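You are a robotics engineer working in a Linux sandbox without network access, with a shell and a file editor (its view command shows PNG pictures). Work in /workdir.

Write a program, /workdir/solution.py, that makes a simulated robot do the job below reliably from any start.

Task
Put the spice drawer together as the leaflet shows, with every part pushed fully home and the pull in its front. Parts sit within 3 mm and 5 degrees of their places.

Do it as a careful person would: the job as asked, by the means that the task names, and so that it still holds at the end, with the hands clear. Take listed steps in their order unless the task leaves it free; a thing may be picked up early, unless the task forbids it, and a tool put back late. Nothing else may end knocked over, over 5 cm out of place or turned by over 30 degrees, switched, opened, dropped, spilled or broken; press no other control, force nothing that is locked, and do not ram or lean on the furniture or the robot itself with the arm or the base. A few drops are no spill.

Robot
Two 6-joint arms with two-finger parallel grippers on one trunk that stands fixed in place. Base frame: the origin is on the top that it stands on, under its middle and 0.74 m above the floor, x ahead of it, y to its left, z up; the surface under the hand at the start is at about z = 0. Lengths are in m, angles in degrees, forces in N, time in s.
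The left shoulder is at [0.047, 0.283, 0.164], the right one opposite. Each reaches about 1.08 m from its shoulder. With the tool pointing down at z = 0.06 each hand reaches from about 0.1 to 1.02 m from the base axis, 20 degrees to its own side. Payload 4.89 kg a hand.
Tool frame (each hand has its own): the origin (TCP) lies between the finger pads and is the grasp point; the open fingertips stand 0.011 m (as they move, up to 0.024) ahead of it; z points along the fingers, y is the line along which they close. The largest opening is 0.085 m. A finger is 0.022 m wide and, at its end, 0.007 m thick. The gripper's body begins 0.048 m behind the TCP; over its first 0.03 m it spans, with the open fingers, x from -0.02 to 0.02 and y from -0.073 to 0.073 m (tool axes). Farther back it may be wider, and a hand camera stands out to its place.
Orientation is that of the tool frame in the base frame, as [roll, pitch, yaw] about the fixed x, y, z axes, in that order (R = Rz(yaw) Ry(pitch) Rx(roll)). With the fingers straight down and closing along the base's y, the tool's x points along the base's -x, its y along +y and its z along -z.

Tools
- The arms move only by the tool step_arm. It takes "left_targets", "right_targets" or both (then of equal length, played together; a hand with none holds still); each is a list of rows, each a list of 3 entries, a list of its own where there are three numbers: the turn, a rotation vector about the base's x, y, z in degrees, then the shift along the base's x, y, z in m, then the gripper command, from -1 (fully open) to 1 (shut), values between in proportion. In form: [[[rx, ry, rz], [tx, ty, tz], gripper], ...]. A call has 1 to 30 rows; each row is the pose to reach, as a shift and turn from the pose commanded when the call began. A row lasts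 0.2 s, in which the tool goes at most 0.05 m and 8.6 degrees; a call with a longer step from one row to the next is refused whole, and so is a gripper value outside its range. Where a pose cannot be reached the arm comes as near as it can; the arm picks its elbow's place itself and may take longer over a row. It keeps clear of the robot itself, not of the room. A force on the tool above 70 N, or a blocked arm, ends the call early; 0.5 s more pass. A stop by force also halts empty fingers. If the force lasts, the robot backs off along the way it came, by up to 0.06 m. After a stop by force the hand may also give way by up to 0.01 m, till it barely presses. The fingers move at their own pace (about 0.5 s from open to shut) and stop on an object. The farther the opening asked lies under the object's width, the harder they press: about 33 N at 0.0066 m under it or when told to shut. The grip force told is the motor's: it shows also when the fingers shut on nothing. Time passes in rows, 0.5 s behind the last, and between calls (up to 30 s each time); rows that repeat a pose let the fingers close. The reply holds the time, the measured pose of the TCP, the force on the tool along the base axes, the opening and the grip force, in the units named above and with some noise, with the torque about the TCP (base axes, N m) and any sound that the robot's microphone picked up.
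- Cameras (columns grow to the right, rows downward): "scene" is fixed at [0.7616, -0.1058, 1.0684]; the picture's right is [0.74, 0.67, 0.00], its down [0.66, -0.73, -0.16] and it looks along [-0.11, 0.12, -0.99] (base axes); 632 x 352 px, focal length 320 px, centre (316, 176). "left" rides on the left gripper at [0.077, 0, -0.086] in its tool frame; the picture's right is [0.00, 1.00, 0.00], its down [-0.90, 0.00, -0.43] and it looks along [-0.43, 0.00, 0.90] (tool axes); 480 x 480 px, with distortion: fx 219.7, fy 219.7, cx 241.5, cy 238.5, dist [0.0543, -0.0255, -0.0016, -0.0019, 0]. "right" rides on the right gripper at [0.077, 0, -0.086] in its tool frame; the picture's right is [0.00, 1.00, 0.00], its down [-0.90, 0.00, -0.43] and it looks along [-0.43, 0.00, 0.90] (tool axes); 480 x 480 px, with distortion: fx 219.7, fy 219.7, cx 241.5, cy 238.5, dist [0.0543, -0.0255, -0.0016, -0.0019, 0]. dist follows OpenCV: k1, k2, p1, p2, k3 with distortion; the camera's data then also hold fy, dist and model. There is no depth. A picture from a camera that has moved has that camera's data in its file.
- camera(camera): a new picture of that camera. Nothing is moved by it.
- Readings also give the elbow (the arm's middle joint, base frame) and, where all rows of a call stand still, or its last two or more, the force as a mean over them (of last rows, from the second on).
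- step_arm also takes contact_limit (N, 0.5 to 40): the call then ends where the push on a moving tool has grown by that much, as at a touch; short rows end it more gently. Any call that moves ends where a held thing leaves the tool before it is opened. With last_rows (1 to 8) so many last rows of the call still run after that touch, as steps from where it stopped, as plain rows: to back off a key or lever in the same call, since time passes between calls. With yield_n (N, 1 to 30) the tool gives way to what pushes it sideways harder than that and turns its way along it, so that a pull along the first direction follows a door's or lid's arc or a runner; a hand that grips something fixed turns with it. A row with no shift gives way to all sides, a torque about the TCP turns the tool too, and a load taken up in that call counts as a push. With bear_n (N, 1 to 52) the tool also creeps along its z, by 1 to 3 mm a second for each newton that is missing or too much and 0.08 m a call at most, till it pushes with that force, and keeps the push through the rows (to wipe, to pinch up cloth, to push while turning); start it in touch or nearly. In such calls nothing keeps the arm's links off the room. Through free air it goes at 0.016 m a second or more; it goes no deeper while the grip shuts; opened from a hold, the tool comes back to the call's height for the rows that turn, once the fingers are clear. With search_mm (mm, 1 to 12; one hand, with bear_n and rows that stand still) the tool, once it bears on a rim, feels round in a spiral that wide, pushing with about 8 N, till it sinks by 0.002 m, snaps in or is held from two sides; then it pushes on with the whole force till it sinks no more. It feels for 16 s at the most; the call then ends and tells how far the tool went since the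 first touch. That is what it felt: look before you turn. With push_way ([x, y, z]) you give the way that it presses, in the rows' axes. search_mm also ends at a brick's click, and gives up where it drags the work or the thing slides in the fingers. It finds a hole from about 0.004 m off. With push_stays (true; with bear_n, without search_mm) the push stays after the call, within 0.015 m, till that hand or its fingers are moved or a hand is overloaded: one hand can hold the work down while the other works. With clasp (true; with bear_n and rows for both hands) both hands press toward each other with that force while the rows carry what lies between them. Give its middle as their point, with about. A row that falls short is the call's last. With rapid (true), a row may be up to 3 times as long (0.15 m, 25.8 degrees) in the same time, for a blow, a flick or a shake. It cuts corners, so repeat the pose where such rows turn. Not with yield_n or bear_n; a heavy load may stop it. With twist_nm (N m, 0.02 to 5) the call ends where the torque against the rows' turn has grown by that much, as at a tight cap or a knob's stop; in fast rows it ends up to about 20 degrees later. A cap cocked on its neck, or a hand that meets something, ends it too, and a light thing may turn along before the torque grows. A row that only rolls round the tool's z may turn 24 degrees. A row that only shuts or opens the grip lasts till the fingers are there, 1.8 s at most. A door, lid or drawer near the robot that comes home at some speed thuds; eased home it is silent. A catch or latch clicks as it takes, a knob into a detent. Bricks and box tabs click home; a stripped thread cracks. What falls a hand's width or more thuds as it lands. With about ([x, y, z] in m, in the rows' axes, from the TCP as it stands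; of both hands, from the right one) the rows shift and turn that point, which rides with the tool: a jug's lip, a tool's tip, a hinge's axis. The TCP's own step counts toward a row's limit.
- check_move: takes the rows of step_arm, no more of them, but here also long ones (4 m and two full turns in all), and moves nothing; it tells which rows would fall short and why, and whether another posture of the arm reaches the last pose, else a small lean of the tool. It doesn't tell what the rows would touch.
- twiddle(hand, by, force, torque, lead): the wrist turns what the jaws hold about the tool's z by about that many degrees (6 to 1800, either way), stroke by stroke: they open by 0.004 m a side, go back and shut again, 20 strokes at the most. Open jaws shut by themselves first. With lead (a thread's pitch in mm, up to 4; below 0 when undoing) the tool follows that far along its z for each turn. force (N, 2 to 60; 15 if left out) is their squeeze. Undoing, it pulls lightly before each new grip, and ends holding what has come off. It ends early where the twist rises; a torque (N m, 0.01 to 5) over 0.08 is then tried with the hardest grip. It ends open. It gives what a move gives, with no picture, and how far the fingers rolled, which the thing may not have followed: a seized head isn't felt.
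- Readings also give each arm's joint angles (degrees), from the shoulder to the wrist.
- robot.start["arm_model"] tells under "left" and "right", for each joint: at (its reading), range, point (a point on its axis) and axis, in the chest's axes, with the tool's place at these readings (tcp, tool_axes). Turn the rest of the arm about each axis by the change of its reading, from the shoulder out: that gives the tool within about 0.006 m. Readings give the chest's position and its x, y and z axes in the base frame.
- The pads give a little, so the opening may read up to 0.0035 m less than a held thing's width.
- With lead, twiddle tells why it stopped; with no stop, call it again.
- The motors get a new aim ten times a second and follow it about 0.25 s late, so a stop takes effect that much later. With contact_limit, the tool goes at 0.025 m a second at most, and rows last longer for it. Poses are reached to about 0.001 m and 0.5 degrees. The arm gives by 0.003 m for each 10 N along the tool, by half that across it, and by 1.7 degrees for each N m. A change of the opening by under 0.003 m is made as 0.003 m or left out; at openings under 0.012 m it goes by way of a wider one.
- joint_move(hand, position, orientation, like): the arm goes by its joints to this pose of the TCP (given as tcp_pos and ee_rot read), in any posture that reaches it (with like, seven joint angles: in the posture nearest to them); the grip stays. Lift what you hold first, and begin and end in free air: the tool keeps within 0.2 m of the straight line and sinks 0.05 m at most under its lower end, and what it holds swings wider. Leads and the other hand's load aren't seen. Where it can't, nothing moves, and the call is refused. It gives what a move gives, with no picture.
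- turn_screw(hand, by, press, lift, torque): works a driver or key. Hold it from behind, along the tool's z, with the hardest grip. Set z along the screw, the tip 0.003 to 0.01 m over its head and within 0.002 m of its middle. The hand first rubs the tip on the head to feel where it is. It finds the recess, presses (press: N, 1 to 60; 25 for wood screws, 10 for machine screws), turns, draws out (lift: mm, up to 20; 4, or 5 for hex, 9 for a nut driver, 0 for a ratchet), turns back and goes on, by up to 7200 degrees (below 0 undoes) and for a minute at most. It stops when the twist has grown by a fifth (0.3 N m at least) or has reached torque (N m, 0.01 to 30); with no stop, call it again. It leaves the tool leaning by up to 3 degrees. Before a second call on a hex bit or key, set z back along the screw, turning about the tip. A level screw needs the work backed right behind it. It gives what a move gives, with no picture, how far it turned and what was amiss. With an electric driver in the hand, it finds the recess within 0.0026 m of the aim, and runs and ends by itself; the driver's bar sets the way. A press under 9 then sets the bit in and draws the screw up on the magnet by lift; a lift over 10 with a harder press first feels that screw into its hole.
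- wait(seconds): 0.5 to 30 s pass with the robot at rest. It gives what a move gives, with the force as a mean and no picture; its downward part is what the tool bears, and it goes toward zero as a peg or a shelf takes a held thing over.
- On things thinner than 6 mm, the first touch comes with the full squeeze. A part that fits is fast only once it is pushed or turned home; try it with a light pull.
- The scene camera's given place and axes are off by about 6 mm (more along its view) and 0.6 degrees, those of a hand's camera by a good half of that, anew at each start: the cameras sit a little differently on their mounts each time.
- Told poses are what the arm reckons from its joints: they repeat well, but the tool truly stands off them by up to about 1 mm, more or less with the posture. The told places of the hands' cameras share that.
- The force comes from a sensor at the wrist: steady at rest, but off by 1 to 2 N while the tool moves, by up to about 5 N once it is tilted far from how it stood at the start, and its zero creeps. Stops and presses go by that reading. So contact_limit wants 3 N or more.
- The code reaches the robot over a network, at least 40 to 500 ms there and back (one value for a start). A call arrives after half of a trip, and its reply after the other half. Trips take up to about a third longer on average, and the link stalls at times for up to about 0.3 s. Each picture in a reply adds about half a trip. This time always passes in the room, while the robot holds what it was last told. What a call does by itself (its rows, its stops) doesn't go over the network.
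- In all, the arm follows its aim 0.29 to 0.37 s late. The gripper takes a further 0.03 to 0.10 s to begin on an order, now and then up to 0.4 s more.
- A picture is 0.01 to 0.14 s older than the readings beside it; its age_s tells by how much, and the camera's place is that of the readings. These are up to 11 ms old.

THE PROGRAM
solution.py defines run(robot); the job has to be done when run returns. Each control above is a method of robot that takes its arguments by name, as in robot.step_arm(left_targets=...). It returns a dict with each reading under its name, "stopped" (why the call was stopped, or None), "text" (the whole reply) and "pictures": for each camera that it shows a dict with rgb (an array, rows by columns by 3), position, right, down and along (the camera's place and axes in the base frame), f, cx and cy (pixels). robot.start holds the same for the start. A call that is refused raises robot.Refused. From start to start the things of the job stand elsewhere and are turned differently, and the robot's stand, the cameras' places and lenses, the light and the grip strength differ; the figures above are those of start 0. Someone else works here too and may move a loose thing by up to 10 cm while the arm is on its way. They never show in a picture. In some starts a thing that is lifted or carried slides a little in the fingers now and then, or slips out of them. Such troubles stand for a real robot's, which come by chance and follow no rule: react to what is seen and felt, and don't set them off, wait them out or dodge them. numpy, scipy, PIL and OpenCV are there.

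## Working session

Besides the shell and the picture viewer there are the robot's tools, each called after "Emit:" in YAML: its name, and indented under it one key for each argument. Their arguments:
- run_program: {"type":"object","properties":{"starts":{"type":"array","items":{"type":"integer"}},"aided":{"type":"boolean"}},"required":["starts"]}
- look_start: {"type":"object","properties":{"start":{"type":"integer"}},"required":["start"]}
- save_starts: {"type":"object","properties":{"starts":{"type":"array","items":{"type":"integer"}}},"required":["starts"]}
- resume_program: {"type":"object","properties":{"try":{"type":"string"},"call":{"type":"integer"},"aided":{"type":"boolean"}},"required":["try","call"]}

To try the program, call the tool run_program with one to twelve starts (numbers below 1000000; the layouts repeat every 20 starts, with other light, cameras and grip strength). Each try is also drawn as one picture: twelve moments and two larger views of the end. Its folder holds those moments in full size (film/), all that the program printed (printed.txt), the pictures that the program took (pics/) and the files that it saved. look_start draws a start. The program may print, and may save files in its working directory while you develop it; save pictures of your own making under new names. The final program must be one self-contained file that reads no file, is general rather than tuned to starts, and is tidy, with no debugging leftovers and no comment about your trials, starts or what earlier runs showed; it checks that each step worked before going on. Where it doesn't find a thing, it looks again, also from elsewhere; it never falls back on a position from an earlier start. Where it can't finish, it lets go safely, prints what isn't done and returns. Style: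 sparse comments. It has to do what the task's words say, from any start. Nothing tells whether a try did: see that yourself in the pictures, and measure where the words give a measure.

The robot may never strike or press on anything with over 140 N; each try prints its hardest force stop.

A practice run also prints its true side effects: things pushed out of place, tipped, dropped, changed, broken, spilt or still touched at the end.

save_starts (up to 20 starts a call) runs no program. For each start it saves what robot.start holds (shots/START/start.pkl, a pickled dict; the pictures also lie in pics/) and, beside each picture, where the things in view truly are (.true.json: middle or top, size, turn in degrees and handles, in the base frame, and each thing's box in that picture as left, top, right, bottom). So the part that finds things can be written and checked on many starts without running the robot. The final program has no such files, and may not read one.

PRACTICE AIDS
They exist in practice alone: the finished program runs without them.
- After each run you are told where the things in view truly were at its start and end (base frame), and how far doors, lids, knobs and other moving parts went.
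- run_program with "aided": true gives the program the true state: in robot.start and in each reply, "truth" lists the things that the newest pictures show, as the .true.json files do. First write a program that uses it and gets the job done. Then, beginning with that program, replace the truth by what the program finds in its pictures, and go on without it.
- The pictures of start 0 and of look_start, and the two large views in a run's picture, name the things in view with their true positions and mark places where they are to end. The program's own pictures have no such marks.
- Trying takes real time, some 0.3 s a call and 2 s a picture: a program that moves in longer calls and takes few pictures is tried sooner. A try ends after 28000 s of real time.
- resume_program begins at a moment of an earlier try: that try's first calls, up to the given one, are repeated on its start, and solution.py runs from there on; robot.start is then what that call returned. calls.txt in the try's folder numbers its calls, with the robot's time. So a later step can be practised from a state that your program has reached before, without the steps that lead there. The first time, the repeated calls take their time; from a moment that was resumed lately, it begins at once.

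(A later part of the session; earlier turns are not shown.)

```bash
cd /workdir; cat src/f_handle.py src/g_job.py
```

```text
# ---------------------------------------------------------------- taking parts and putting them down

def turns_alike(shape):
    """Turns that leave a part looking the same."""
    return [(0, 0, 0)] + [(0, 0, 180)] * (shape in (SLAT, LONG, SHORT)) + [(15, 0, 0), (-15, 0, 0)] * (shape is PULL)


class Handler(Bench):
    def grasps(self, part, arm):
        """Poses of the tool on the part from which it can be set in, the best first."""
        across = -90 * arm.side
        if part is self.pull:
            return [pose((13, 0, 0), (0, pitch, 0)) @ hand(z=fingertip(26) - depth) for pitch, depth in ((0, 7), (-10, 4))]
        if part is self.short:
            return [hand(0, y * arm.side, 32, across) for y in (22, -22)]
        if part in self.sides.values():
            return [hand(x, 0, 42) for x in (-43, -60)]
        z = {FRONT: 48, BACK: 40, LONG: 32, SLAT: fingertip(48) - 2}[part.shape]
        return [hand(0, y, z, -90 if part is self.long else across) for y in (0, 16, -16)]

    def edge_holds(self, part, grasp):
        """Holds across the height of a board that lies flat; they leave the grasp free for the other hand."""
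        if part.shape in (SLAT, PULL):
            return []
        height, ends = part.shape.high[2], apply(inv(grasp), part.shape.corners)[:, 0]
        spots = [*np.arange(ends.max() - 13, 55, -25), *np.arange(ends.min() + 13, -55, 25)]
        return [grasp @ pose((x, 0, grasp[2, 3] - height / 2), (face, 0, 0)) @ at(z=part.thickness / 2 - fingertip(height), yaw=spin)
                for x, face, spin in product(spots, (90, -90), (0, 180))]

    def letting_go(self, part, grasp):
        """The tool's pose at the drawer when the part is let go."""
        return self.front.T @ (at(SIDE_END + 15, 0, SLAT_Z) if part.shape is SLAT else part.home) @ grasp

    def bracing(self, arm, part, grasp):
        """The pose in which the shut fingers keep the drawer from sliding away as the other hand pushes the part in."""
        x, out = (9, 1) if part.shape is SLAT else (SIDE_END + 5, -1)
        poses = [self.front.T @ pose((x + out * gap, 0, z), (0, out * lean, 0)) @ pose(turn=(-aside * arm.side, 0, 0))
                 @ hand(z=fingertip(0), heading=-90 * arm.side)
                 for (gap, z, lean), aside in product(((9, 10, 20), (10.5, 14, 12), (12, 22, 6), (13, 25, 1)), (0, 10, 20))]
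        return self.easiest(arm, poses, self.letting_go(part, grasp))

    def fitting_strain(self, arm, part, grasp):
        T = self.letting_go(part, grasp)
        strain = arm.strain(T, self.easel)
        if part.shape in (SLAT, PULL):
            strain += arm.other.strain(self.bracing(arm.other, part, grasp), self.easel, T)
        return strain

    def off_the_floor(self, T, width):
        """The tool pose drawn back till the fingertips clear what the parts lie on."""
        tips = apply(T, box((-11, 11), (-width / 2 - 7, width / 2 + 7), (fingertip(width),)))
        floor = BOARD_TOP * BOARD.holds(apply(inv(self.board.T), tips) * (1, 1, 0) + (0, 0, 1), -12).any()
        return T @ at(z=max(floor + 0.9 - tips[:, 2].min(), 0) / T[2, 2])

    def choose(self, part):
        """The easiest way to take the part: an arm, its hold and the grip's width, and the other hand's grasp if that has to take over."""
        around = np.vstack([apply(other.pose(), other.shape.points) for other in self.known + [self.leaflet] if other is not part])
        options = []
        for fitter in self.arms:
            for rank, grasp in enumerate(self.grasps(part, fitter)):
                ways = [(fitter, grasp, part.thickness)] + [(fitter.other, hold, part.shape.high[2]) for hold in self.edge_holds(part, grasp)]
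                fitting = 30 * self.fitting_strain(fitter, part, grasp) + 150 * rank
                for (arm, hold, width), turn in product(ways, turns_alike(part.shape)):
                    place = part.T @ pose(turn=turn)
                    if (place @ hold)[2, 2] > -0.6:
                        continue
                    T = self.off_the_floor(place @ hold, width)
                    if hand_shape(width + 24).holds(apply(inv(T), around), -1.5).any():
                        continue
                    aside = arm.side * apply(inv(self.board.T), part.middle)[1]
                    cost = fitting + 30 * arm.strain(T, self.easel) + abs(turn[0]) + 0.3 * (abs(arm.twist(T)) - aside) + 600 * T[2, 2]
                    cost += 300 * (arm is not fitter) + 500 * sum(norm(T[:3, 3] - miss) < 9 for miss in part.misses)
                    options.append((cost, place, arm, inv(place) @ T, width, None if arm is fitter else grasp))
        if not options:
            raise Trouble(f"the {part.name} lies so that it can't be taken")
        _, part.T, *way = min(options, key=lambda option: option[0])
        return way

    def pick(self, part):
        arm, part.grasp, width, final = self.choose(part)
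        self.park(arm.other)
        arm.travel(part.T @ part.grasp @ at(z=-55), width + 24)
        self.look_at_loose(arm, part)
        T = inv(arm.error) @ part.T @ part.grasp
        arm.go(T @ at(z=-45))
        if arm.go(T, pace=5, rest=1, contact_limit=6):
            if norm(arm.pose[:3, 3] - T[:3, 3]) > 2:
                part.misses.append(T[:3, 3])
                raise Trouble(f"the fingers met something beside the {part.name}")
            arm.go(arm.pose @ at(z=-1))
        arm.grip(part, width)
        part.source = arm.pose @ part.T
        self.withdraw(arm)
        if final is not None:
            self.hand_over(part, final)

    def withdraw(self, arm):
        """Lifts what the hand holds; a slat or the pull is first drawn out of the drawer."""
        part = arm.held
        x, y, z = apply(inv(self.front.T), part.middle)
        if part.shape is SLAT and SIDE_END - 30 < x < 0 and abs(y) < 10 and z < 14:
            arm.shift((SIDE_END - 36 - x) * self.front.T[:3, 0], pace=5, contact_limit=20)
        if part is self.pull and norm((x - 16, y, z - HOLE_Z)) < 14:
            arm.shift((50 - x) * self.front.T[:3, 0], pace=5, contact_limit=20)
        arm.shift((0, 0, 16), pace=8)

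    def hand_over(self, part, grasp):
        """Turns a board that was taken up flat toward the other hand, which takes it in the grasp."""
        giver, taker = part.parent, part.parent.other
        offers = [self.board.T @ hand(0, y, 200, heading, lean) @ inv(grasp)
                  for y, heading, lean in product((160, -160, 0), range(0, 360, 30), (45, -45))]
        offer = min(offers, key=lambda T: taker.strain(T @ grasp, self.easel) + giver.strain(T @ part.grasp, self.easel, T @ grasp)
                    + 0.02 * (abs(taker.twist(T @ grasp)) + abs(giver.twist(T @ part.grasp))))
        giver.travel(offer @ part.grasp, rest=0)
        taker.travel(offer @ grasp @ at(z=-130), part.thickness + 24, rest=0)
        taker.go(offer @ grasp @ at(z=-55), rest=3)
        views = self.rig.views(*self.arms)
        self.track_held(views, part)
        self.align(views, [part])
        self.check_hold(self.refine(views, [part]), part)
        if taker.go(inv(taker.error) @ part.pose() @ grasp, pace=5, rest=1, contact_limit=6):
            raise Trouble(f"the {part.name} could not be handed over")
        taker.grip(part, part.thickness)
        giver.held, part.T, part.grasp = None, inv(grasp), grasp
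        part.source = part.source if part.stand is None else part.stand
        giver.set_opening(giver.held_width + 20)
        giver.go(giver.aim @ at(z=-100), pace=15)

    def put_down(self, arm):
        """Takes what the hand holds back to where it came from, feeling for the gap between the blocks that held it."""
        part = arm.held
        self.withdraw(arm)
        arm.shift((0, 0, max(130 - arm.aim[2, 3], 0)), pace=15)
        self.park(arm.other)
        T = part.source @ inv(part.T)
        arm.travel(at(z=50) @ T, rest=0)
        for y in (0, 2, -2, 0):
            arm.go(at(z=max(arm.aim[2, 3] - T[2, 3], 0) + 4) @ T @ at(y=y))
            arm.go(at(z=-1) @ T @ at(y=y), pace=4, rest=1, contact_limit=4)
            if arm.pose[2, 3] < T[2, 3] + 5:
                break
        arm.let_go()
        part.T = part.source
        for gap in (3.5, 12):
            arm.set_opening(arm.held_width + gap)


# ---------------------------------------------------------------- the job

ATTEMPTS = 6
FINGER = 7.0
NUDGES = [(0, 0), (0, 1), (0, -1), (1, 0), (-1, 0), (1, 1), (-1, -1), (1, -1), (-1, 1), (0, 2), (0, -2), (2, 0), (-2, 0)]


class Job(Handler):
    def release(self, arm):
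        part = arm.let_go()
        arm.set_opening(part.thickness + 10)
        part.attach(self.front)

    def present(self, part, place, watch):
        """Holds the part at the place while the other hand looks on."""
        arm, helper = part.parent, part.parent.other
        self.park(helper)
        arm.travel(place @ inv(part.T), rest=0)
        self.watch(helper, *watch)
        self.look_at_drawer()

    def line_up(self, part, goal, keys, slack):
        """Of the aims that the arm can take, the one that brings the part's key points nearest to their goal."""
        arm = part.parent
        near, steps, options = snap(inv(arm.error) @ goal @ inv(part.T)), grid((1, 1, 1)), []
        for turn in steps:
            T = from_angles(near[:3, 3], angles_of(near) + 0.5 * turn)
            off = inv(goal) @ arm.error @ T @ part.T
            miss = apply(off, keys) - keys + (steps @ goal[:3, :3])[:, None]
            cost = ((miss / slack) ** 2).sum(2).mean(1) + (norm(turn_of(off)) / 1.2) ** 2
            options.append((cost.min(), pose(steps[cost.argmin()]) @ T))
        return min(options, key=lambda option: option[0])[1]

    def back_off(self, arm, shift):
        arm.shift(shift, pace=8, rest=2)
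        if arm.adrift:
            arm.reset_aim()
        self.look_at_drawer()

    def lower(self, part, goal, keys, slack, rims, watch):
        """Slides the part down, feeling at each rim (a height above its place) whether it has caught; the goal may depend on the rim."""
        def line(rim, nudge=(0, 0)):
            place = pose(0.7 * self.front.T[:3, :2] @ nudge) @ goal(rim)
            T = self.line_up(part, place, np.array(keys), np.array(slack))
            T[2, 3] = (inv(arm.error) @ place @ inv(part.T))[2, 3] + rim
            return T
        arm = part.parent
        self.present(part, goal(rims[0]) @ at(z=rims[0] + 32), watch)
        for count in (1, 5, 9, len(NUDGES)):
            below = [rim for rim in rims if line(rim)[2, 3] < arm.pose[2, 3] + 1]
            if all(any(self.passes(arm, line(rim, nudge)) for nudge in NUDGES[:count]) for rim in below):
                if not arm.go(at(z=2) @ line(0), pace=5, rest=1, contact_limit=12):
                    break
            self.back_off(arm, (0, 0, 6))
        else:
            raise Trouble(f"the {part.name} does not go in")
        arm.go(at(z=-2.5) @ line(0), line(0), pace=1.5)
        self.release(arm)
        for _ in range(3):
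            arm.shift((0, 0, 60), pace=20, rest=2)
            if self.look_at_drawer(part, (3, 3, 12, 0, 0, 0)) and self.is_home(part, 7):
                return
            top = at(z=part.shape.high[2] + fingertip(0) - part.grasp[2, 3]) @ part.grasp
            arm.set_opening(0)
            arm.go(inv(arm.error) @ self.front.T @ part.home @ at(z=-6) @ top, pace=5, contact_limit=15)
        raise Trouble(f"the {part.name} is not home")

    def passes(self, arm, T):
        """Whether the tool gets down through this pose; if not, it lifts the part off the rim again."""
        if not arm.go(at(z=max(arm.aim[2, 3] - T[2, 3] - 8, 2)) @ T, at(z=2) @ T, pace=5, rest=3, contact_limit=5):
            force, torque = arm.force, arm.torque
            stopped = arm.go(at(z=-3.5) @ T, pace=4, rest=3, contact_limit=5)
            if not stopped and (arm.force - force)[2] < 2.2 and abs((arm.torque - torque) @ T[:3, 1]) < 0.12:
                return True
        arm.go(at(z=3) @ arm.pose, pace=8, rest=1)
        if arm.adrift:
            arm.reset_aim()
        return False

    def fit_side(self, part):
        # The side keeps its shoulder off the front till that is below the front's top.
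        def goal(rim):
            return self.front.T @ part.home @ at(-2.2 if rim > 55 else -0.3, 0, 0, -0.3 * np.sign(part.home[1, 3]))
        self.lower(part, goal, [(0, 0, 5.4)], (0.5, 0.3, 9), [58, 52.6], (36, part.home[1, 3], 72, 108, 40))

    def square_sides(self, least, most, each):
        """The sides swivel in their dovetails; pinches them straight till their spread at the back, summed and each, is within bounds."""
        def side_at(s, spread):
            return self.sides[s].home @ at(yaw=s * np.degrees(spread / BACK_DADO))
        for _ in range(6):
            out = self.spread(BACK_DADO)
            if least < sum(out.values()) < most and max(map(abs, out.values())) < each:
                return
            target = (least + most) / 4
            s = max(out, key=out.get)
            s = s if out[s] > target + 0.8 else -s
            arm, side = self.arms[s < 0], self.sides[s]
            place = side_at(s, target)
            T = self.front.T @ place @ hand(-132, 0, 62)
            self.park(arm.other)
            arm.travel(at(z=40) @ T, 30)
            self.look_at_drawer()
            T = inv(arm.error) @ self.front.T @ place @ hand(-132, 0, 62)
            if not arm.go(at(z=25) @ T, T, pace=5, contact_limit=6):
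                arm.set_opening(0)
                arm.set_opening(26)
                side.T = place
                self.sides[-s].T = side_at(-s, max(out[-s], -1.1 - target))
            arm.shift((0, 0, 60), pace=20)
            self.watch(arm.other, 15, 0, 75, 130, 30)
            self.look_at_drawer()
        raise Trouble("the sides do not stand square")

    def brace(self, arm, part):
        finger = self.bracing(arm, part, part.grasp)
        arm.travel(pose((10 if part.shape is SLAT else -10) * self.front.T[:3, 0]) @ finger, 0, rest=0)
        arm.go(inv(arm.error) @ finger, pace=4, rest=3)
        self.look_at_drawer(part if part.parent is self.front else None, (6, 0, 0, 0, 0, 0))

    def fit_slat(self, part):
        def aim(depth, y=0, yaw=0, tilt=0, z=0):
            goal = self.across(SIDE_END, SLAT_Z) @ pose((depth - SLAT_WIDTH / 2, y, z), (tilt, 0, yaw))
            return self.line_up(part, goal, corners, np.array((3, 0.8, 0.4)))
        arm = part.parent
        corners = np.array([(SLAT_WIDTH / 2, y, 3) for y in (56.3, -56.3)])
        self.present(part, self.across(SIDE_END, SLAT_Z) @ at(-36, 0, 4), (-110, 0, 101, 100, 35))
        self.brace(arm.other, part)
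        for nudge in NUDGES[:1] + NUDGES[:5]:
            gap = sum(self.spread(SIDE_END).values()) / 2
            if gap > 2.4:
                break
            # One corner goes in first and then moves toward its groove's bottom, which leaves the other room.
            way = [(-7, gap + 0.2, -3.5), (0.5, gap + 0.2, -3.5), (0.5, 3 - gap, -3.5), (5, 1.5 - gap, 0), (9, 0, 0), (39, 0, 0)]
            arm.go(aim(*way[0], *nudge), pace=4, rest=2)
            arm.go(*(aim(*step, *nudge) for step in way[1:]), pace=2.5, rest=1, contact_limit=9)
            self.look_at_drawer()
            ends = np.array([apply(inv(side.pose()) @ part.pose(), corner) * (1, s, 1) for (s, side), corner in zip(self.sides.items(), corners)])
            if ends[:, 0].min() > SIDE_END + 27 and ends[:, 1].min() > -3.6:
                self.release(arm)
                return self.push_slat(arm, part)
            self.back_off(arm, (SIDE_END - 6 - ends[:, 0].max()) * self.front.T[:3, 0])
        raise Trouble(f"the {part.name} does not go into the grooves")

    def push_slat(self, arm, part):
        """Pushes a slat that lies in the grooves home, in strokes, for the fingertips stick to its edge and bear down on it."""
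        def finger(x, goal, z=0):
            lean = np.clip(35 + 0.2 * goal, 5, 28)
            edge = pose((x - SLAT_WIDTH / 2, 0, 3.5 + 0.16 * lean + z), (0, -lean, 0))
            return inv(arm.error) @ self.front.T @ edge @ hand(-FINGER, 0, fingertip(0), -90 * arm.side)
        end = part.home[0, 3]
        for force in (10, 12, 16, 20):
            x = part.T[0, 3]
            arm.go(at(z=16) @ arm.aim, finger(x - 7, x, 20), pace=20)
            arm.set_opening(0)
            for goal in [*np.arange(x + 18, end - 10, 35), end + 4 + 0.5 * force]:
                if arm.go(finger(x - 6, goal), finger(goal, goal), pace=5, contact_limit=force):
                    break
                x = goal
            tip = apply(inv(self.front.T) @ arm.error @ arm.pose, (0, 0, fingertip(0)))
            part.T = at(min(tip[0] + FINGER + SLAT_WIDTH / 2 + 4, end), 0, SLAT_Z)
            x = min(part.T[0, 3] - 8, -70)
            arm.go(pose(-6 * self.front.T[:3, 0]) @ arm.aim, finger(x, x, 68), pace=20, rest=2)
            if self.look_at_drawer(part, (15, 0, 0, 0, 0, 0)) and -1.2 < part.T[0, 3] - end < 3:
                return
        raise Trouble(f"the {part.name} is not home")

    def fit_back(self, part):
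        self.lower(part, lambda rim: self.place_of(part), [(0, 55, 0), (0, -55, 0)], (0.3, 0.6, 9), [52], (-45, 0, 101, 110, 35))

    def fit_long(self, part):
        def goal(rim):
            T = self.place_of(part)
            return T @ at(y=np.clip((inv(T) @ self.across(CROSS_DADO, FLOOR_Z))[1, 3], -0.4, 0.4))
        self.lower(part, goal, [(0, 75, 0), (0, -75, 0)], (0.3, 0.5, 9), [47, 40.6], (-5, 0, 80, 115, 40))

    def fit_short(self, part):
        def goal(rim):
            T = self.place_of(part)
            return T @ at(*np.clip((inv(T) @ self.long.pose())[:2, 3], -0.8, 0.8) * (0.4 if rim > 18 else 1))
        self.lower(part, goal, [(0, 54, 0), (0, -54, 0)], (0.3, 0.3, 9), [41, 18], (35, 0, 101, 110, 35))

    def fit_pull(self, part):
        arm, watch = part.parent, (125, 0, 75, 85, 40)
        self.present(part, self.front.T @ part.home @ at(36), watch)
        self.brace(arm.other, part)
        for nudge in NUDGES[:1] + NUDGES[:5]:
            before, *way = (self.line_up(part, self.front.T @ part.home @ at(x, *nudge), np.array([(-19, 0, 0)]), np.array((3, 0.3, 0.3)))
                            for x in (15, 11, -12))
            arm.go(before, pace=5, rest=2)
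            arm.go(*way, pace=3, contact_limit=15)
            self.look_at_drawer(hidden=True)
            if (inv(self.front.T @ part.home) @ part.pose())[0, 3] < 5:
                break
            self.back_off(arm, 20 * self.front.T[:3, 0])
        else:
            raise Trouble("the pull does not go into its hole")
        self.release(arm)
        arm.shift((0, 0, 70), pace=20)
        arm.other.shift(-8 * self.front.T[:3, 0], pace=8)
        self.park(arm)
        self.watch(arm.other, *watch)
        if not (self.look_at_drawer(part, (12, 0, 0, 0, 0, 0)) and self.is_home(part, 2.2)):
            raise Trouble("the pull is not home")

    def resume(self, part):
        """Goes on with a part that has been found again, if it is in the drawer; tells whether it is home then."""
        part.T = min((part.T @ pose(turn=turn) for turn in turns_alike(part.shape)), key=lambda T: distance(T, self.front.T @ part.home))
        x, y, z = apply(inv(self.front.T), part.T[:3, 3])
        part.attach(self.front)
        if part.shape is SLAT and SIDE_END + 3 < x < 0 and abs(y) < 5 and abs(z - SLAT_Z) < 2.5:
            arm = min(self.arms, key=lambda arm: self.fitting_strain(arm, part, self.grasps(part, arm)[0]))
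            part.grasp = self.grasps(part, arm)[0]
            self.park(arm.other)
            arm.travel(at(z=50) @ self.letting_go(part, part.grasp), 0)
            self.brace(arm.other, part)
            self.push_slat(arm, part)
        elif not self.is_home(part, 2.2 if part is self.pull else 7):
            part.attach(None)
        return part.parent is self.front

    def install(self, part, attempt):
        if attempt or not (part.known and self.front.known):
            self.recover(part, attempt)
            if self.resume(part):
                return
        if len(self.drawer) > 2:
            self.square_sides({SLAT: -1.2, BACK: -0.3}.get(part.shape, -2), 3, 4.5)
        self.pick(part)
        fitting = {SLAT: self.fit_slat, BACK: self.fit_back, LONG: self.fit_long, SHORT: self.fit_short, PULL: self.fit_pull}
        fitting.get(part.shape, self.fit_side)(part)

    def finish(self, attempt):
        if attempt:
            self.recover(self.front, attempt)
        else:
            self.inspect()
        self.square_sides(-1.5, 2.2, 1.3)
        for part in self.parts[1:]:
            if not self.is_home(part, 2.8):
                raise Trouble(f"the {part.name} is not in its place")

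    def inspect(self):
        for arm in self.arms:
            self.park(arm)
        for arm in self.arms:
            self.watch(arm, -45, 0, 101, 110, 35)
        self.look_at_drawer()

    def clear_hands(self, attempt):
        for arm in self.arms[::(-1) ** attempt]:
            if arm.held:
                self.put_down(arm)
            self.park(arm)

    def recover(self, part, attempt):
        """Empties the hands and finds out anew how things stand; a front that has been moved goes back to its place."""
        self.clear_hands(attempt)
        part.attach(None)
        self.seek(part)
        if len(self.drawer) > 1:
            self.inspect()
        elif self.front.stand is not None and distance(self.front.T, self.front.stand) > 20:
            self.pick(self.front)
            self.front.source = self.front.stand
            self.put_down(self.front.parent)

    def persist(self, step, *arguments):
        for attempt in range(ATTEMPTS):
            try:
                return step(*arguments, attempt)
            except (Trouble, self.rig.robot.Refused) as trouble:
                reason = trouble
        raise Trouble(reason)


def run(robot):
    job = Job(robot)
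    left = job.parts[1:]
    try:
        job.calibrate()
        job.persist(job.survey)
        while left:
            job.persist(job.install, left[0])
            left.pop(0)
        job.persist(job.finish)
        print("The drawer is put together.")
    except Trouble as trouble:
        print(f"Not finished: {trouble}. Still to set in: {', '.join(part.name for part in left) or 'nothing'}.")
    try:
        job.persist(job.clear_hands)
    except Trouble as trouble:
        print(f"The hands are not clear: {trouble}.")
```

```bash
cd /workdir; cat dev/dbg.py dev/hooks.py dev/e6.py; cat dev/l.py dev/sum.py; ls dev
```

```text
import pickle, traceback, os
np.set_printoptions(precision=2,suppress=True,linewidth=200)
def p6(T): return np.r_[T[:3,3],turn_of(T)]
def overlay(view,parts,name,scale=2,hands=False):
    im=cv2.resize(view.rgb[:,:,::-1],None,fx=scale,fy=scale,interpolation=cv2.INTER_CUBIC)
    for part,i,uv,normal,al in view.edges(parts,parts):
        e,s=view.offsets(uv,normal,1.5)
        for p,a,b,c in zip(uv,e,s,al):
            q=(p+0.5)*scale-0.5
            cv2.circle(im,(int(round(q[0])),int(round(q[1]))),1,(0,255,0) if abs(a)<0.8 and b>5 else (0,0,255) if c else (255,128,0),-1)
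    cv2.imwrite(name+'.jpg',im)
def job_state(j):
    return dict(arms=[(a.mount,a.seat.T@a.mount,a.command,a.aim,a.error,a.foot,getattr(a.held,'name',None)) for a in j.arms],
        parts=[(p.T,p.known,getattr(p.parent,'name',None)) for p in j.parts],board=j.board.T,leaflet=j.leaflet.T,
        grasps=[p.grasp for p in j.parts],sources=[p.source for p in j.parts],stands=[p.stand for p in j.parts],more=[(a.adrift,0,a.held_width) for a in j.arms],extra={k:v for k,v in vars(j).items() if k in ('site','stands')},state={k:v for k,v in j.rig.state.items() if k not in('pictures','truth')})
def set_state(j,d):
    by={x.name:x for x in j.parts+j.arms}
    for a,m in zip(j.arms,d['arms']):
        a.mount,M,a.command,a.aim,a.error,a.foot=m[:6]; a.seat.T=M@inv(a.mount); a.held=by.get(m[6])
    for a,m in zip(j.arms,d.get('more',[])): a.adrift,a.centre,a.held_width=(*m,getattr(a.held,'thickness',0))[:3]
    for p,g in zip(j.parts,d.get('grasps',[])): p.grasp=g
    for p,g in zip(j.parts,d.get('sources',[])): p.source=g
    for p,g in zip(j.parts,d.get('stands',[])): p.stand=g
    for p,(T,k,par) in zip(j.parts,d['parts']): p.T,p.known,p.parent=T,k,by.get(par)
    j.board.T,j.leaflet.T=d['board'],d['leaflet']; j.easel=cKDTree(apply(j.leaflet.T,EASEL)); vars(j).update(d['extra'])
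class Fake:
    def __init__(s,start): s.start=start
def blank_job():
    return Job(Fake(pickle.load(open('/workdir/shots/0/start.pkl','rb'))))
def extra(rig): return [l[:150] for l in rig.state['text'].split('\n') if not l.startswith(('left_','right_','chest','clock')) and 'joints allow' not in l]

LOG=open('log.txt','w'); CALLS=[0]; JOB=[None]; NV=[0]
def log(*a,show=False):
    j=JOB[0]; line='%4d %5.0f '%(CALLS[0],j.rig.state['clock'] if j else 0)+' '.join(map(str,a))
    LOG.write(line+'\n'); LOG.flush()
    if show: print(line)
LAST={}
def truth(out):
    for t in out.get('truth') or []:
        c=1000*np.array(t['centre']); seen=LAST.setdefault(t['name'],[])
        if seen and min(norm(c-o) for o in seen[-9:])>6 and 'board' not in t['name']: log('TRUE',t['name'],c,'yaw',t['yaw'],'tilt',t['tilt'])
        if not seen or min(norm(c-o) for o in seen[-9:])>3: seen.append(c)
class Counting:
    def __init__(s,r): s.r=r; s.start=r.start; s.Refused=r.Refused; s.shots={}; truth(r.start)
    def __getattr__(s,k):
        f=getattr(s.r,k)
        def g(**kw):
            CALLS[0]+=1; out=f(**kw)
            if k=='camera': s.shots[kw['camera']]=out['pictures'][kw['camera']]
            truth(out)
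            return out
        return g
def hook(cls,name):
    def deco(f):
        old=getattr(cls,name); setattr(cls,name,lambda self,*a,**k:f(old,self,*a,**k))
    return deco
@hook(Arm,'play')
def _(old,a,poses,**o):
    try: return old(a,poses,**o)
    finally:
        j=JOB[0]; s=''
        if j and j.easel is not None and len(poses)>2:
            c=[min((j.easel.query(np.linspace(p,q,40))[0].min()-r,k) for k,(p,q,r) in enumerate(a.posture(T)[2])) for T in poses]
            k=int(np.argmin([x[0] for x in c]))
            if c[k][0]<3: log('NEAR leaflet %.0f link %d row %d/%d (end %.0f)'%(*c[k],k+1,len(poses),c[-1][0]),p6(poses[k]))
        if a.held and j: s=' part '+str(p6(inv(j.front.T@a.held.home)@a.held.pose()))
        log('  ',a.name[0],len(poses),o or '','at',a.pose[:3,3],'lag',a.pose[:3,3]-a.aim[:3,3],'F',a.force,'M',a.torque,'w %.1f'%a.width,s,*extra(a.rig))
@hook(Rig,'views')
def _(old,rig,*c,**k):
    vs=old(rig,*c,**k); j=JOB[0]
    if j and j.easel is not None:
        NV[0]+=1
        pickle.dump((job_state(j),{v.arm.name if v.arm else 'scene':rig.robot.shots.get(v.arm.name if v.arm else 'scene') for v in vs}),open('v%03d.pkl'%NV[0],'wb'))
    return vs
@hook(Bench,'refine')
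def _(old,j,views,wanted,*a,**k):
    met=old(j,views,wanted,*a,**k)
    if a and a[0][0]==6: return met
    for v in views: overlay(v,j.known,'v%03d_%s'%(NV[0],v.arm.name))
    log('look',NV[0],' | '.join('%s %.2f/%d'%(p.name,*q) for p,q in met.items()))
    for p in wanted:
        log('      ',p.name,p6(inv(j.board.T)@p.T) if p.parent is None else p6(inv(p.home)@p.T) if p.parent is j.front else ('in hand',p6(p.T@p.grasp)))
    return met
_search=search
def search(views,part,*a,**k):
    r=_search(views,part,*a,**k); log('search',part.name,'%.2f'%r,p6(inv(JOB[0].board.T)@part.T),'mid',part.middle); return r
_init=Trouble.__init__
def _t(self,*a): _init(self,*a); log('TROUBLE',*a,show=not isinstance(a[0],Exception))
Trouble.__init__=_t
def save(j,name):
    pickle.dump(job_state(j),open(name+'.pkl','wb')); log('SAVED',name)
@hook(Job,'install')
def _(old,j,part,attempt):
    save(j,'s%03d'%CALLS[0]); log('INSTALL',part.name,attempt); old(j,part,attempt)
@hook(Job,'finish')
def _(old,j,attempt):
    save(j,'s%03d'%CALLS[0]); log('INSTALL finish',attempt); old(j,attempt)
@hook(Job,'choose')
def _(old,j,part):
    w=old(j,part); log('CHOOSE',part.name,w[0].name,p6(w[1]),w[2],w[3] is not None,'strain %.0f'%w[0].strain(part.T@w[1],j.easel)); return w
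def make_job(robot,resume=None):
    robot=Counting(robot)
    if resume:
        j=blank_job(); set_state(j,pickle.load(open(resume,'rb'))); j.rig.robot=robot; j.rig.state=robot.start
        CALLS[0]=int(resume[-7:-4])
    else: j=Job(robot)
    JOB[0]=j; return j

def run(robot):
    j=make_job(robot,RESUME)
    try:
        if not RESUME: j.calibrate(); j.persist(j.survey); log('board',p6(j.board.T),'leaflet',p6(j.leaflet.T),[p6(a.seat.T) for a in j.arms])
        for p in j.parts[1:]:
            if p.parent is not j.front: j.persist(j.install,p)
        j.persist(j.finish)
        print('done',np.array(list(j.spread(BACK_DADO).values())))
    except Trouble: save(j,'s%03d'%CALLS[0]); j.rig.robot.camera(camera='scene')
    try: j.persist(j.clear_hands)
    except Trouble: pass
import sys,re
# l.py log from to
a,b=int(sys.argv[2]),int(sys.argv[3])
for l in open(sys.argv[1]+'/log.txt'):
    n=int(l[:4])
    if a<=n<=b:
        l=re.sub(r'\[\s+','[',l.rstrip()); l=re.sub(r'\s+',' ',l).replace("{'contact_limit': ","c").replace('}','').replace("('in hand', array(","hand").replace('))','').replace(' ]',']')
        if len(sys.argv)>4 and not re.search(sys.argv[4],l): continue
        l=re.sub(r' lag \[[^\]]*\]','',l) if 'LAG' not in sys.argv else l
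        print(l[:230])
import re,sys
for r in sys.argv[1:]:
    out=[]
    for l in open('runs/'+r+'/log.txt').read().split('\n'):
        if 'INSTALL' in l: out.append('\n'+l[:4]+' '+l.split('INSTALL')[1][:8]+':')
        if 'stopped' in l: out.append('STOP'+l[:4].strip())
        if 'TROUBLE' in l: out.append('!'+l[:4].strip()+l.split('TROUBLE')[1]+'!')
        if 'TRUE' in l and 'leaflet' in l: out.append('LEAFLET'+l[:4].strip())
        m=re.search(r'(right|left) side \[(.*)\]',l)
        if m and 'search' not in l:
            v=m.group(2).split()
            if abs(float(v[0]))<9: out.append(('(' if m.group(1)=='right' else '')+'%.1f'%(float(v[5])*(-1 if m.group(1)=='right' else 1))+(')' if m.group(1)=='left' else ''))
    print('==',r,' '.join(out))
cams.pkl
dbg.py
dims.py
e1.py
e2.py
e3.py
e4.py
e5.py
e6.py
e7.py
e8.py
e9.py
hooks.py
l.py
layouts.pkl
lib.py
mk.sh
mont.py
o1.py
off.py
ortho.py
raw.py
seats.pkl
sum.py
survey_only.py
t_bench.py
t_board.py
t_cal.py
t_cal2.py
t_choice.py
t_flip.py
t_flip2.py
t_h2.py
t_h3.py
t_held.py
t_lay.py
t_leaf.py
t_leaf2.py
t_leaf3.py
t_leaf4.py
t_leaf5.py
t_lens.py
t_lens2.py
t_look.py
t_mouth.py
t_pads.py
t_pads2.py
t_pads3.py
t_pads4.py
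t_pads5.py
t_park.py
t_post.py
t_recal.py
t_res.py
t_s2.py
t_s3.py
t_sidey.py
t_slat.py
t_strain.py
t_strain2.py
t_survey.py
```

```bash
cd /workdir; python3 dev/l.py runs/035_start72 28 70 | grep -v search | cut -c1-260 | head -70; cat runs/035_start72/calls.txt | sed -n 55,66p | cut -c1-300
```

```text
 28 90 r 1 at [513.3 203.9 50.8] F [-0.1 0.7 0.4] M [-0.09 0. -0.01] w 9.9
 29 90 TRUE right drawer side [471. 204. 51.] yaw 90.0 tilt 0
 29 91 r 2 at [513.2 204. 67.1] F [-0.3 0.2 -0.9] M [-0.03 -0.05 0.01] w 9.9 part [-3.12 102.26 16.72 -0.05 -0.21 -0.04]
 30 91 TRUE right drawer side [473. 233. 17.] yaw -90.0 tilt 96
 30 93 TROUBLE the right side slipped out of the fingers
 30 93 r 7 at [513.4 137.7 150.1] F [-0.3 1. 0.3] M [-0.16 -0.02 0.] w 0.0 stopped in row 6 (right hand): the held thing left the tool; the commanded pose is now the measured one
 30 93 SAVED s030
 30 93 INSTALL right side 1
 31 94 r 1 at [513.5 137.7 150.] F [-0.1 0.9 -0.2] M [-0.11 0. 0.] w 0.0
 33 100 r 20 at [469.9 -470.4 499.9] F [-0.1 0.8 -0.2] M [-0.12 0. -0.02] w 0.0
 34 101 l 1 at [469.6 469.7 499.7] F [-0.5 0.5 -0.1] M [-0.07 -0.07 0.] w 85.3
 36 106 NEAR leaflet -38 link 1 row 1/17 (end 10) [470. 470. 500. 0. 180. 0.]
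 36 106 l 17 at [498.5 294.1 174.6] F [-0.4 -0.1 -0.6] M [0.01 -0.06 0.] w 85.3
 38 111 l 17 at [488.9 293.9 174.5] F [-0.1 0.1 -0.5] M [-0.02 -0.02 0.] w 85.3
 40 114 l 10 at [509.8 114.3 150.4] F [-0.5 -0.1 -1.5] M [-0.12 -0.08 0.03] w 85.3
 42 119 l 17 at [499.9 173.8 174.6] F [-0.5 -0.9 0.2] M [0.12 -0.08 -0.02] w 85.3
 44 123 NEAR leaflet -38 link 1 row 13/14 (end -38) [470. 470. 500. -0. -180. 0.]
 44 123 l 14 at [469.7 470.2 499.9] F [-0.1 -0.1 -1.7] M [0.01 -0.03 0.01] w 85.3
 45 127 r 17 at [500.6 -206.4 175.] F [-0.4 0.2 0.] M [-0.03 -0.07 0.02] w 0.0
 47 132 r 17 at [491.1 -206.2 175.1] F [0.3 0.2 0.] M [-0.05 0.06 0.01] w 0.0
 49 135 r 10 at [509.9 -25.9 150.3] F [-0.7 0.4 0.2] M [-0.1 -0.09 -0.04] w 0.0
 51 140 r 17 at [499.3 -86. 174.6] F [0. 1. 0.1] M [-0.14 0.03 0.02] w 0.0
 52 140 CHOOSE right side left [-132. -16.96 26. -0. 127.28 127.28] 52.0 True strain 1
 53 174 r 15 at [470. -470.1 499.7] F [-0.4 0.8 0.] M [-0.12 -0.03 0.01] w 0.0
 54 178 NEAR leaflet -38 link 1 row 1/17 (end 20) [470. 470. 500. 0. 180. 0.]
 54 178 l 17 at [423.9 240.3 88.1] F [-0.3 -0.6 0.2] M [0.08 -0.03 0.] w 76.3
 55 178 look 18 right side 0.84/458
 55 178 right side [56.96 163.64 19.44 -96.43 -0.06 0.27]
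 56 180 l 1 at [423.7 240.2 78.3] F [0.1 0.9 -0.1] M [-0.15 -0.01 0.] w 76.3
 57 183 l 10 c6 at [424.4 235. 33.7] F [0. 0.2 0.2] M [-0.04 -0.01 0.01] w 76.3
 58 185 l 1 at [424.7 235.1 34.3] F [0. -0.5 0.7] M [0.09 -0.19 0.] w 52.1
 59 185 TRUE right drawer side [473. 233. 32.] yaw -94.0 tilt 97
 59 186 l 2 at [424.2 235.1 50.1] F [-0.2 0.1 -1.1] M [-0.03 -0.02 0.] w 52.1 part [-2.73 106.17 25.96 -96.51 0.14 0.52]
 60 186 TRUE right drawer side [473. -86. 188.] yaw 33.0 tilt 45
 60 190 l 14 at [436.2 -51.6 201.] F [-1. -2.7 -0.9] M [0.32 -0.11 0.21] w 52.1 part [-62.76 -269.78 160.83 -40.57 23.71 -56.7]
 61 194 TROUBLE the right arm can't reach where it should
 61 194 r 15 at [566.5 -117.3 316.2] F [1.2 0.7 0.2] M [-0.11 0.14 -0.02] w 34.1 right hand out of reach, approached as far as the arm can: row 13 (row 13: the arm would meet the other arm; short by 0.022 m and 5.0 degrees)
 61 194 SAVED s061
 61 194 INSTALL right side 2
 62 195 TROUBLE the left arm can't reach where it should
 62 195 l 3 at [436.1 -51.2 202.9] F [-0.8 -2.8 -1.3] M [0.36 -0.12 0.25] w 52.1 part [-62.73 -269.26 162.51 -40.63 23.81 -56.55] left hand out of reach, approached as far as the arm can: row 1 (row 1: the arm would meet the other
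 62 195 SAVED s062
 62 195 INSTALL right side 3
 63 196 r 1 at [566.5 -117.7 316.5] F [1.6 0.8 -0.1] M [-0.14 0.18 -0.03] w 34.1
 65 200 r 13 at [469.3 -470. 500.] F [0. 0.9 -0.3] M [-0.12 0.02 0.] w 34.1
 66 200 TRUE right drawer side [472. -85. 206.] yaw 33.0 tilt 45
 66 202 l 3 at [435.5 -50.9 219.] F [-0.9 -2.8 -1.3] M [0.37 -0.16 0.21] w 52.1 part [-63.34 -268.96 178.61 -40.63 23.81 -56.55]
 67 203 l 1 at [435.7 -50.9 218.9] F [-0.9 -3.1 -1.3] M [0.4 -0.16 0.24] w 52.1 part [-63.14 -268.96 178.51 -40.63 23.81 -56.55]
 68 204 l 1 at [435.6 -50.9 218.9] F [-0.9 -2.9 -1.] M [0.37 -0.13 0.23] w 52.1 part [-63.24 -268.96 178.51 -40.63 23.81 -56.55]
 70 205 TRUE right drawer side [473. 234. 65.] yaw -107.0 tilt 97
 70 209 l 13 at [424.5 235.5 84.] F [0. 0. -0.5] M [0.02 0.03 0.] w 52.1 part [-2.48 106.05 60.64 -96.71 0.08 0.12]
55 178.5 s camera
56 180.0 s step_arm
57 182.8 s step_arm
58 184.7 s step_arm
59 185.9 s step_arm
60 189.8 s step_arm
61 193.7 s step_arm
62 194.9 s step_arm
63 196.0 s step_arm
64 197.1 s joint_move
65 200.5 s step_arm
66 202.0 s step_arm
```

```bash
cd /workdir; python3 dev/l.py runs/035_start79 268 300 | grep -v -E "slat|divider|back|side" | cut -c1-260 | head -70; cat dev/off.py; cat dev/t_look.py
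```

```text
 268 532 front [67.31 -0.68 9.17 0.03 -0.15 1.7]
 268 532 pull hand[0.32, 0.34, -0.72, -0.26, -1.5 , 0.05]
 269 532 TRUE turned beech pull [649. -105. 41.] yaw 92.0 tilt 90
 269 536 l 7 at [660.9 -105.1 57.5] F [1. -0.1 -0.6] M [0.02 0.15 -0.02] w 25.5 part [15.29 0.02 0.34 -0.38 -0.03 0.28]
 270 536 TRUE turned beech pull [627. -105. 41.] yaw 92.0 tilt 90
 270 538 l 10 c15 at [638.7 -104.7 57.5] F [15.4 0.3 -1.3] M [0.03 -0.12 -0.06] w 25.5 part [-6.75 1.19 0.25 0.12 -0.53 0.36]
 272 538 front [60.73 0.41 9.13 0.02 -0.08 1.99]
 273 540 l 1 at [633.9 -106.3 57.2] F [2. -0.3 -0.2] M [0.04 0.11 -0.03] w 36.1
 274 542 l 4 at [634.1 -106.6 127.2] F [0. -0.9 -0.8] M [0.12 0.01 -0.02] w 36.1
 275 543 r 1 at [426.9 -112.2 41.1] F [1.2 0.2 0.4] M [-0.05 0.16 -0.03] w 0.0
 276 548 l 20 at [469.7 470.3 499.9] F [0.1 -0.4 -0.4] M [0.04 0.03 -0.02] w 36.1
 277 549 r 3 at [386.8 -113.3 150.] F [1.7 0.7 0.5] M [-0.11 0.22 -0.09] w 0.0
 278 553 NEAR leaflet 2 link 1 row 14/19 (end 2) [575.5 -231.86 181.57 -13.2 169.89 56.35]
 278 553 r 19 at [589.9 -241.3 184.1] F [2.2 1.1 2.5] M [-0.39 0.24 0.16] w 0.0
 280 553 front [65.13 -0.26 9.06 -0.02 0.03 2.11]
 280 553 pull [2.14 -0.31 -0.93 -0. 0.05 0.05]
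 280 553 TROUBLE the pull is not home
 280 553 SAVED s280
 280 553 INSTALL pull 1
 281 558 NEAR leaflet -18 link 0 row 12/13 (end -18) [470. -470. 500. 0. 180. 0.]
 281 558 r 13 at [469.5 -470. 500.2] F [0.9 1.5 0.2] M [-0.24 0.12 -0.03] w 0.0
 282 562 l 17 at [548.8 145. 175.6] F [0.2 -0.1 -0.5] M [0.01 0.06 -0.01] w 36.1
 284 566 l 17 at [539. 145.1 174.8] F [0.1 -0.2 -0.6] M [0.02 0.04 -0.01] w 36.1
 286 569 l 10 at [559. -34.9 150.5] F [0.3 0.1 -0.3] M [-0.02 0.07 -0.04] w 36.1
 288 574 l 17 at [549. 25.5 175.1] F [0.3 -0.3 -0.3] M [0.03 0.05 -0.01] w 36.1
 290 578 l 16 at [469.2 469.8 499.8] F [0. -0.9 -0.7] M [0.11 0.01 -0.01] w 36.1
 291 582 NEAR leaflet -18 link 0 row 1/17 (end 10) [470. -470. 500. 0. 180. 0.]
 291 582 r 17 at [550.1 -325. 164.7] F [1. -0.2 -0.5] M [-0.01 0.11 -0.02] w 0.0
 293 586 r 17 at [540.3 -324.9 165.] F [0.3 1.1 -0.1] M [-0.17 0.03 -0.03] w 0.0
 295 589 r 10 at [559. -152.8 109.1] F [1.7 0.3 1.7] M [-0.11 0.17 0.03] w 0.0
 297 593 r 18 at [550. -234.8 175.3] F [0.1 -0.3 0.3] M [0.01 0.01 -0.03] w 0.0
 299 597 NEAR leaflet -18 link 0 row 13/14 (end -18) [470. -470. 500. 0. 180. -0.]
 299 597 r 14 at [469.7 -469.8 499.5] F [0.6 0.2 -0.3] M [-0.04 0.07 -0.02] w 0.0
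 300 602 l 20 at [565.8 -6.3 118.9] F [-0.3 0.3 -0.2] M [-0.05 -0.01 0.] w 0.0
import glob,pickle,json,time,sys
for f in sorted(glob.glob('/workdir/src/*.py')): exec(compile(open(f).read(),f,'exec'))
exec(open('/workdir/dev/dbg.py').read())
def start_of(n): return pickle.load(open(f'/workdir/shots/{n}/start.pkl','rb'))
def truth_of(n):
    out={}
    for f in glob.glob(f'/workdir/shots/{n}/pics/*.true.json'):
        for t in json.load(open(f))['things']: out[t['name']]=t
    return out
def load_view(path):
    d,pics=pickle.load(open(path,'rb')); j=blank_job(); set_state(j,d); j.rig.state=d['state']
    class R:
        def camera(s,camera): return {'pictures':pics}
    j.rig.robot=R(); j.pics=pics
    return j
exec(open('/workdir/dev/off.py').read())
_r=Bench.refine
def refine(j,views,wanted,*a):
    met=_r(j,views,wanted,*a); j.met,j.vs=met,views; return met
Bench.refine=refine
for f in sys.argv[1:]:
    f,*name=f.split(':'); j=load_view('runs/'+f+'.pkl'); t=time.time()
    part=[p for p in j.parts if name and p.name.startswith(name[0])]
    try:
        if len(j.pics)==1:
            arm=[a for a in j.arms if a.name in j.pics][0]; j.look_at_loose(arm,part[0]); print(p6(inv(j.board.T)@part[0].T))
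        else: j.look_at_drawer(*([part[0],eval(name[1])] if part else []))
    except Trouble as e: print(e)
    print(f,'%.1fs'%(time.time()-t),' | '.join('%s %.2f/%d'%(p.name[:7],*q) for p,q in j.met.items()))
    for a in j.arms:
        if a.held: print('  hand',p6(a.held.T@a.held.grasp),track.info)
    for v in j.vs: overlay(v,j.known,'v/%s_%s'%(f.split('/')[1],v.arm.name))
```

```bash
cd /workdir; ls runs/035_start79 | grep -v -E "^v0|^v1|^s[0-9]"; cat runs/035_start79/printed.txt | tail -30 | cut -c1-400; python3 dev/l.py runs/035_start79 300 320 "pull|front|TROUBLE" 
```

```text
calls.txt
film
film.png
log.txt
pics
printed.txt
solution.py
 280   553 TROUBLE the pull is not home
done [-0.03  0.77]
 303 606 look 58 front 0.87/294 | right side 0.90/531 | left side 0.93/439 | first slat 0.00/0 | second slat 0.15/16 | third slat 0.52/42 | back 0.91/216 | long divider 0.93/392 | short divider 0.96/210
 303 606 front [65.04 0.39 9.09 -0.03 0.07 2.]
 303 606 CHOOSE pull left [13. 0. 16.23 0. 180. 0.] 26 False strain 0
 306 613 look 59 pull 0.98/71
 306 613 pull [82.85 0.53 40.32 -0.02 0.09 0.87]
 311 621 TRUE turned beech pull [665. -103. 56.] yaw 92.0 tilt 94
 315 628 look 60 front 0.87/457 | right side 0.95/351 | left side 0.98/375 | first slat 0.88/63 | second slat 0.59/25 | third slat 0.85/16 | back 0.94/110 | long divider 0.92/236 | short divider 0.92/40 | pull 0.83/163
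 315 628 front [65.12 0.23 9.14 0.02 0.02 2.05]
 315 628 pull hand[-1.07, 0.37, -0.46, 0.05, 3.16, 0.16]
 319 636 look 61 front 0.87/218 | right side 0.93/183 | left side 0.81/309 | first slat 0.89/69 | second slat 0.00/0 | third slat 0.80/17 | back 0.87/63 | long divider 0.75/177 | short divider 0.98/128 | pull 0.84/115
 319 636 front [65.52 0.66 9.2 0.03 -0.11 2.]
 319 636 pull hand[-0.94, 0.38, -0.63, 0.04, 3.12, 0.15]
```

```bash
cd /workdir; for r in runs/03[2-5]_start*; do echo $r $(grep -E "^ *[0-9]+ +[0-9]+ +pull \[" $r/log.txt | tail -n 2 | sed -e 's/  */ /g' | tr '\n' ';'); done
```

```text
runs/032_start46
runs/032_start47
runs/032_start48 220 521 pull [ 99.18 256.25 22.29 -0.02 -0.08 3.58]; 247 574 pull [ 1.02 -0.52 -0.1 -0.01 1.28 -0.5 ];
runs/032_start49 224 488 pull [ 99.12 255.61 22.36 -0. -0.05 3.78]; 251 537 pull [ 0.76 -0.14 -0.66 -0.01 1.47 -0.48];
runs/032_start50 253 487 pull [ 99.03 256.4 22.42 15.04 -0.49 3.6 ]; 280 532 pull [ 0.84 -0.2 -0.39 -0.01 1.69 -0.09];
runs/032_start51 219 474 pull [ 99.09 256.59 22.48 0.07 -0.06 4.13]; 243 518 pull [ 0.13 -0.96 0.07 -0. 0.04 0.2 ];
runs/032_start52 291 576 pull [-0.08 -0.49 0.01 0. 0. -0.53]; 298 588 pull [ 0.01 -0.66 -0. 0. 0. -0.6 ];
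runs/032_start53 227 492 pull [ 98.86 256.75 22.05 -0.05 -0.01 4.83]; 251 538 pull [ 0.05 -0.35 -0.09 0. 0.06 0.03];
runs/032_start54 250 529 pull [ 0.09 -0.13 -0.01 -0. 0. -0.6 ]; 257 542 pull [ 0.15 0.98 -0.01 -0. 0. -0.24];
runs/032_start59 265 553 pull [ 99.04 255.96 22.01 -0.07 0. 3.88]; 292 601 pull [ 0.27 -0.94 0.02 -0. -0. 0.28];
runs/033_start61 501 915 pull [-0. -1.45 0. -0. -0. 0.54]; 508 926 pull [ 0.14 -1.16 0.01 0. -0. 0.45];
runs/033_start64 264 618 pull [ 0.87 -0.27 -0.09 -0.01 1.37 -0.09]; 269 632 pull [ 0.52 -0.29 -0.05 -0. 0.01 -0.15];
runs/033_start66 269 609 pull [-0.15 -0.45 -0. 0. 0. -0.49]; 276 621 pull [ 0.06 0.93 -0.01 -0. 0. -0.15];
runs/033_start70 277 573 pull [ 0.38 -0.15 -0.2 -0. 0.01 0.15]; 282 586 pull [ 0.69 -0.08 -0.04 0. 0.01 0.15];
runs/033_start72 308 643 pull [ 0.01 -0.8 -0. 0. -0. -0.02]; 315 655 pull [ 0.15 -0.69 0. 0. 0. -0.08];
runs/033_start74 353 889 pull [-0.25 0.18 -0. -0. 0. 0.17]; 360 904 pull [-0. 0.76 0. -0. 0. 0.12];
runs/033_start79
runs/034_start61 283 535 pull [ 0.65 -0.22 -0.2 -0.01 0.14 -0.68]; 288 550 pull [ 0.42 -0.39 -0.03 0. 0. -0.71];
runs/035_start72
runs/035_start79 331 657 pull [ 0.49 -0.83 -0.02 -0. 0.01 -0.13]; 336 671 pull [ 0.64 0.24 -0.01 0. 0. 0.04];
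runs/035_start81 280 558 pull [ 0.94 -1.58 0.06 -0. 0.03 -0.61]; 285 573 pull [ 0.13 -1.47 -0.05 0. 0.01 -0.65];
runs/035_start84
```

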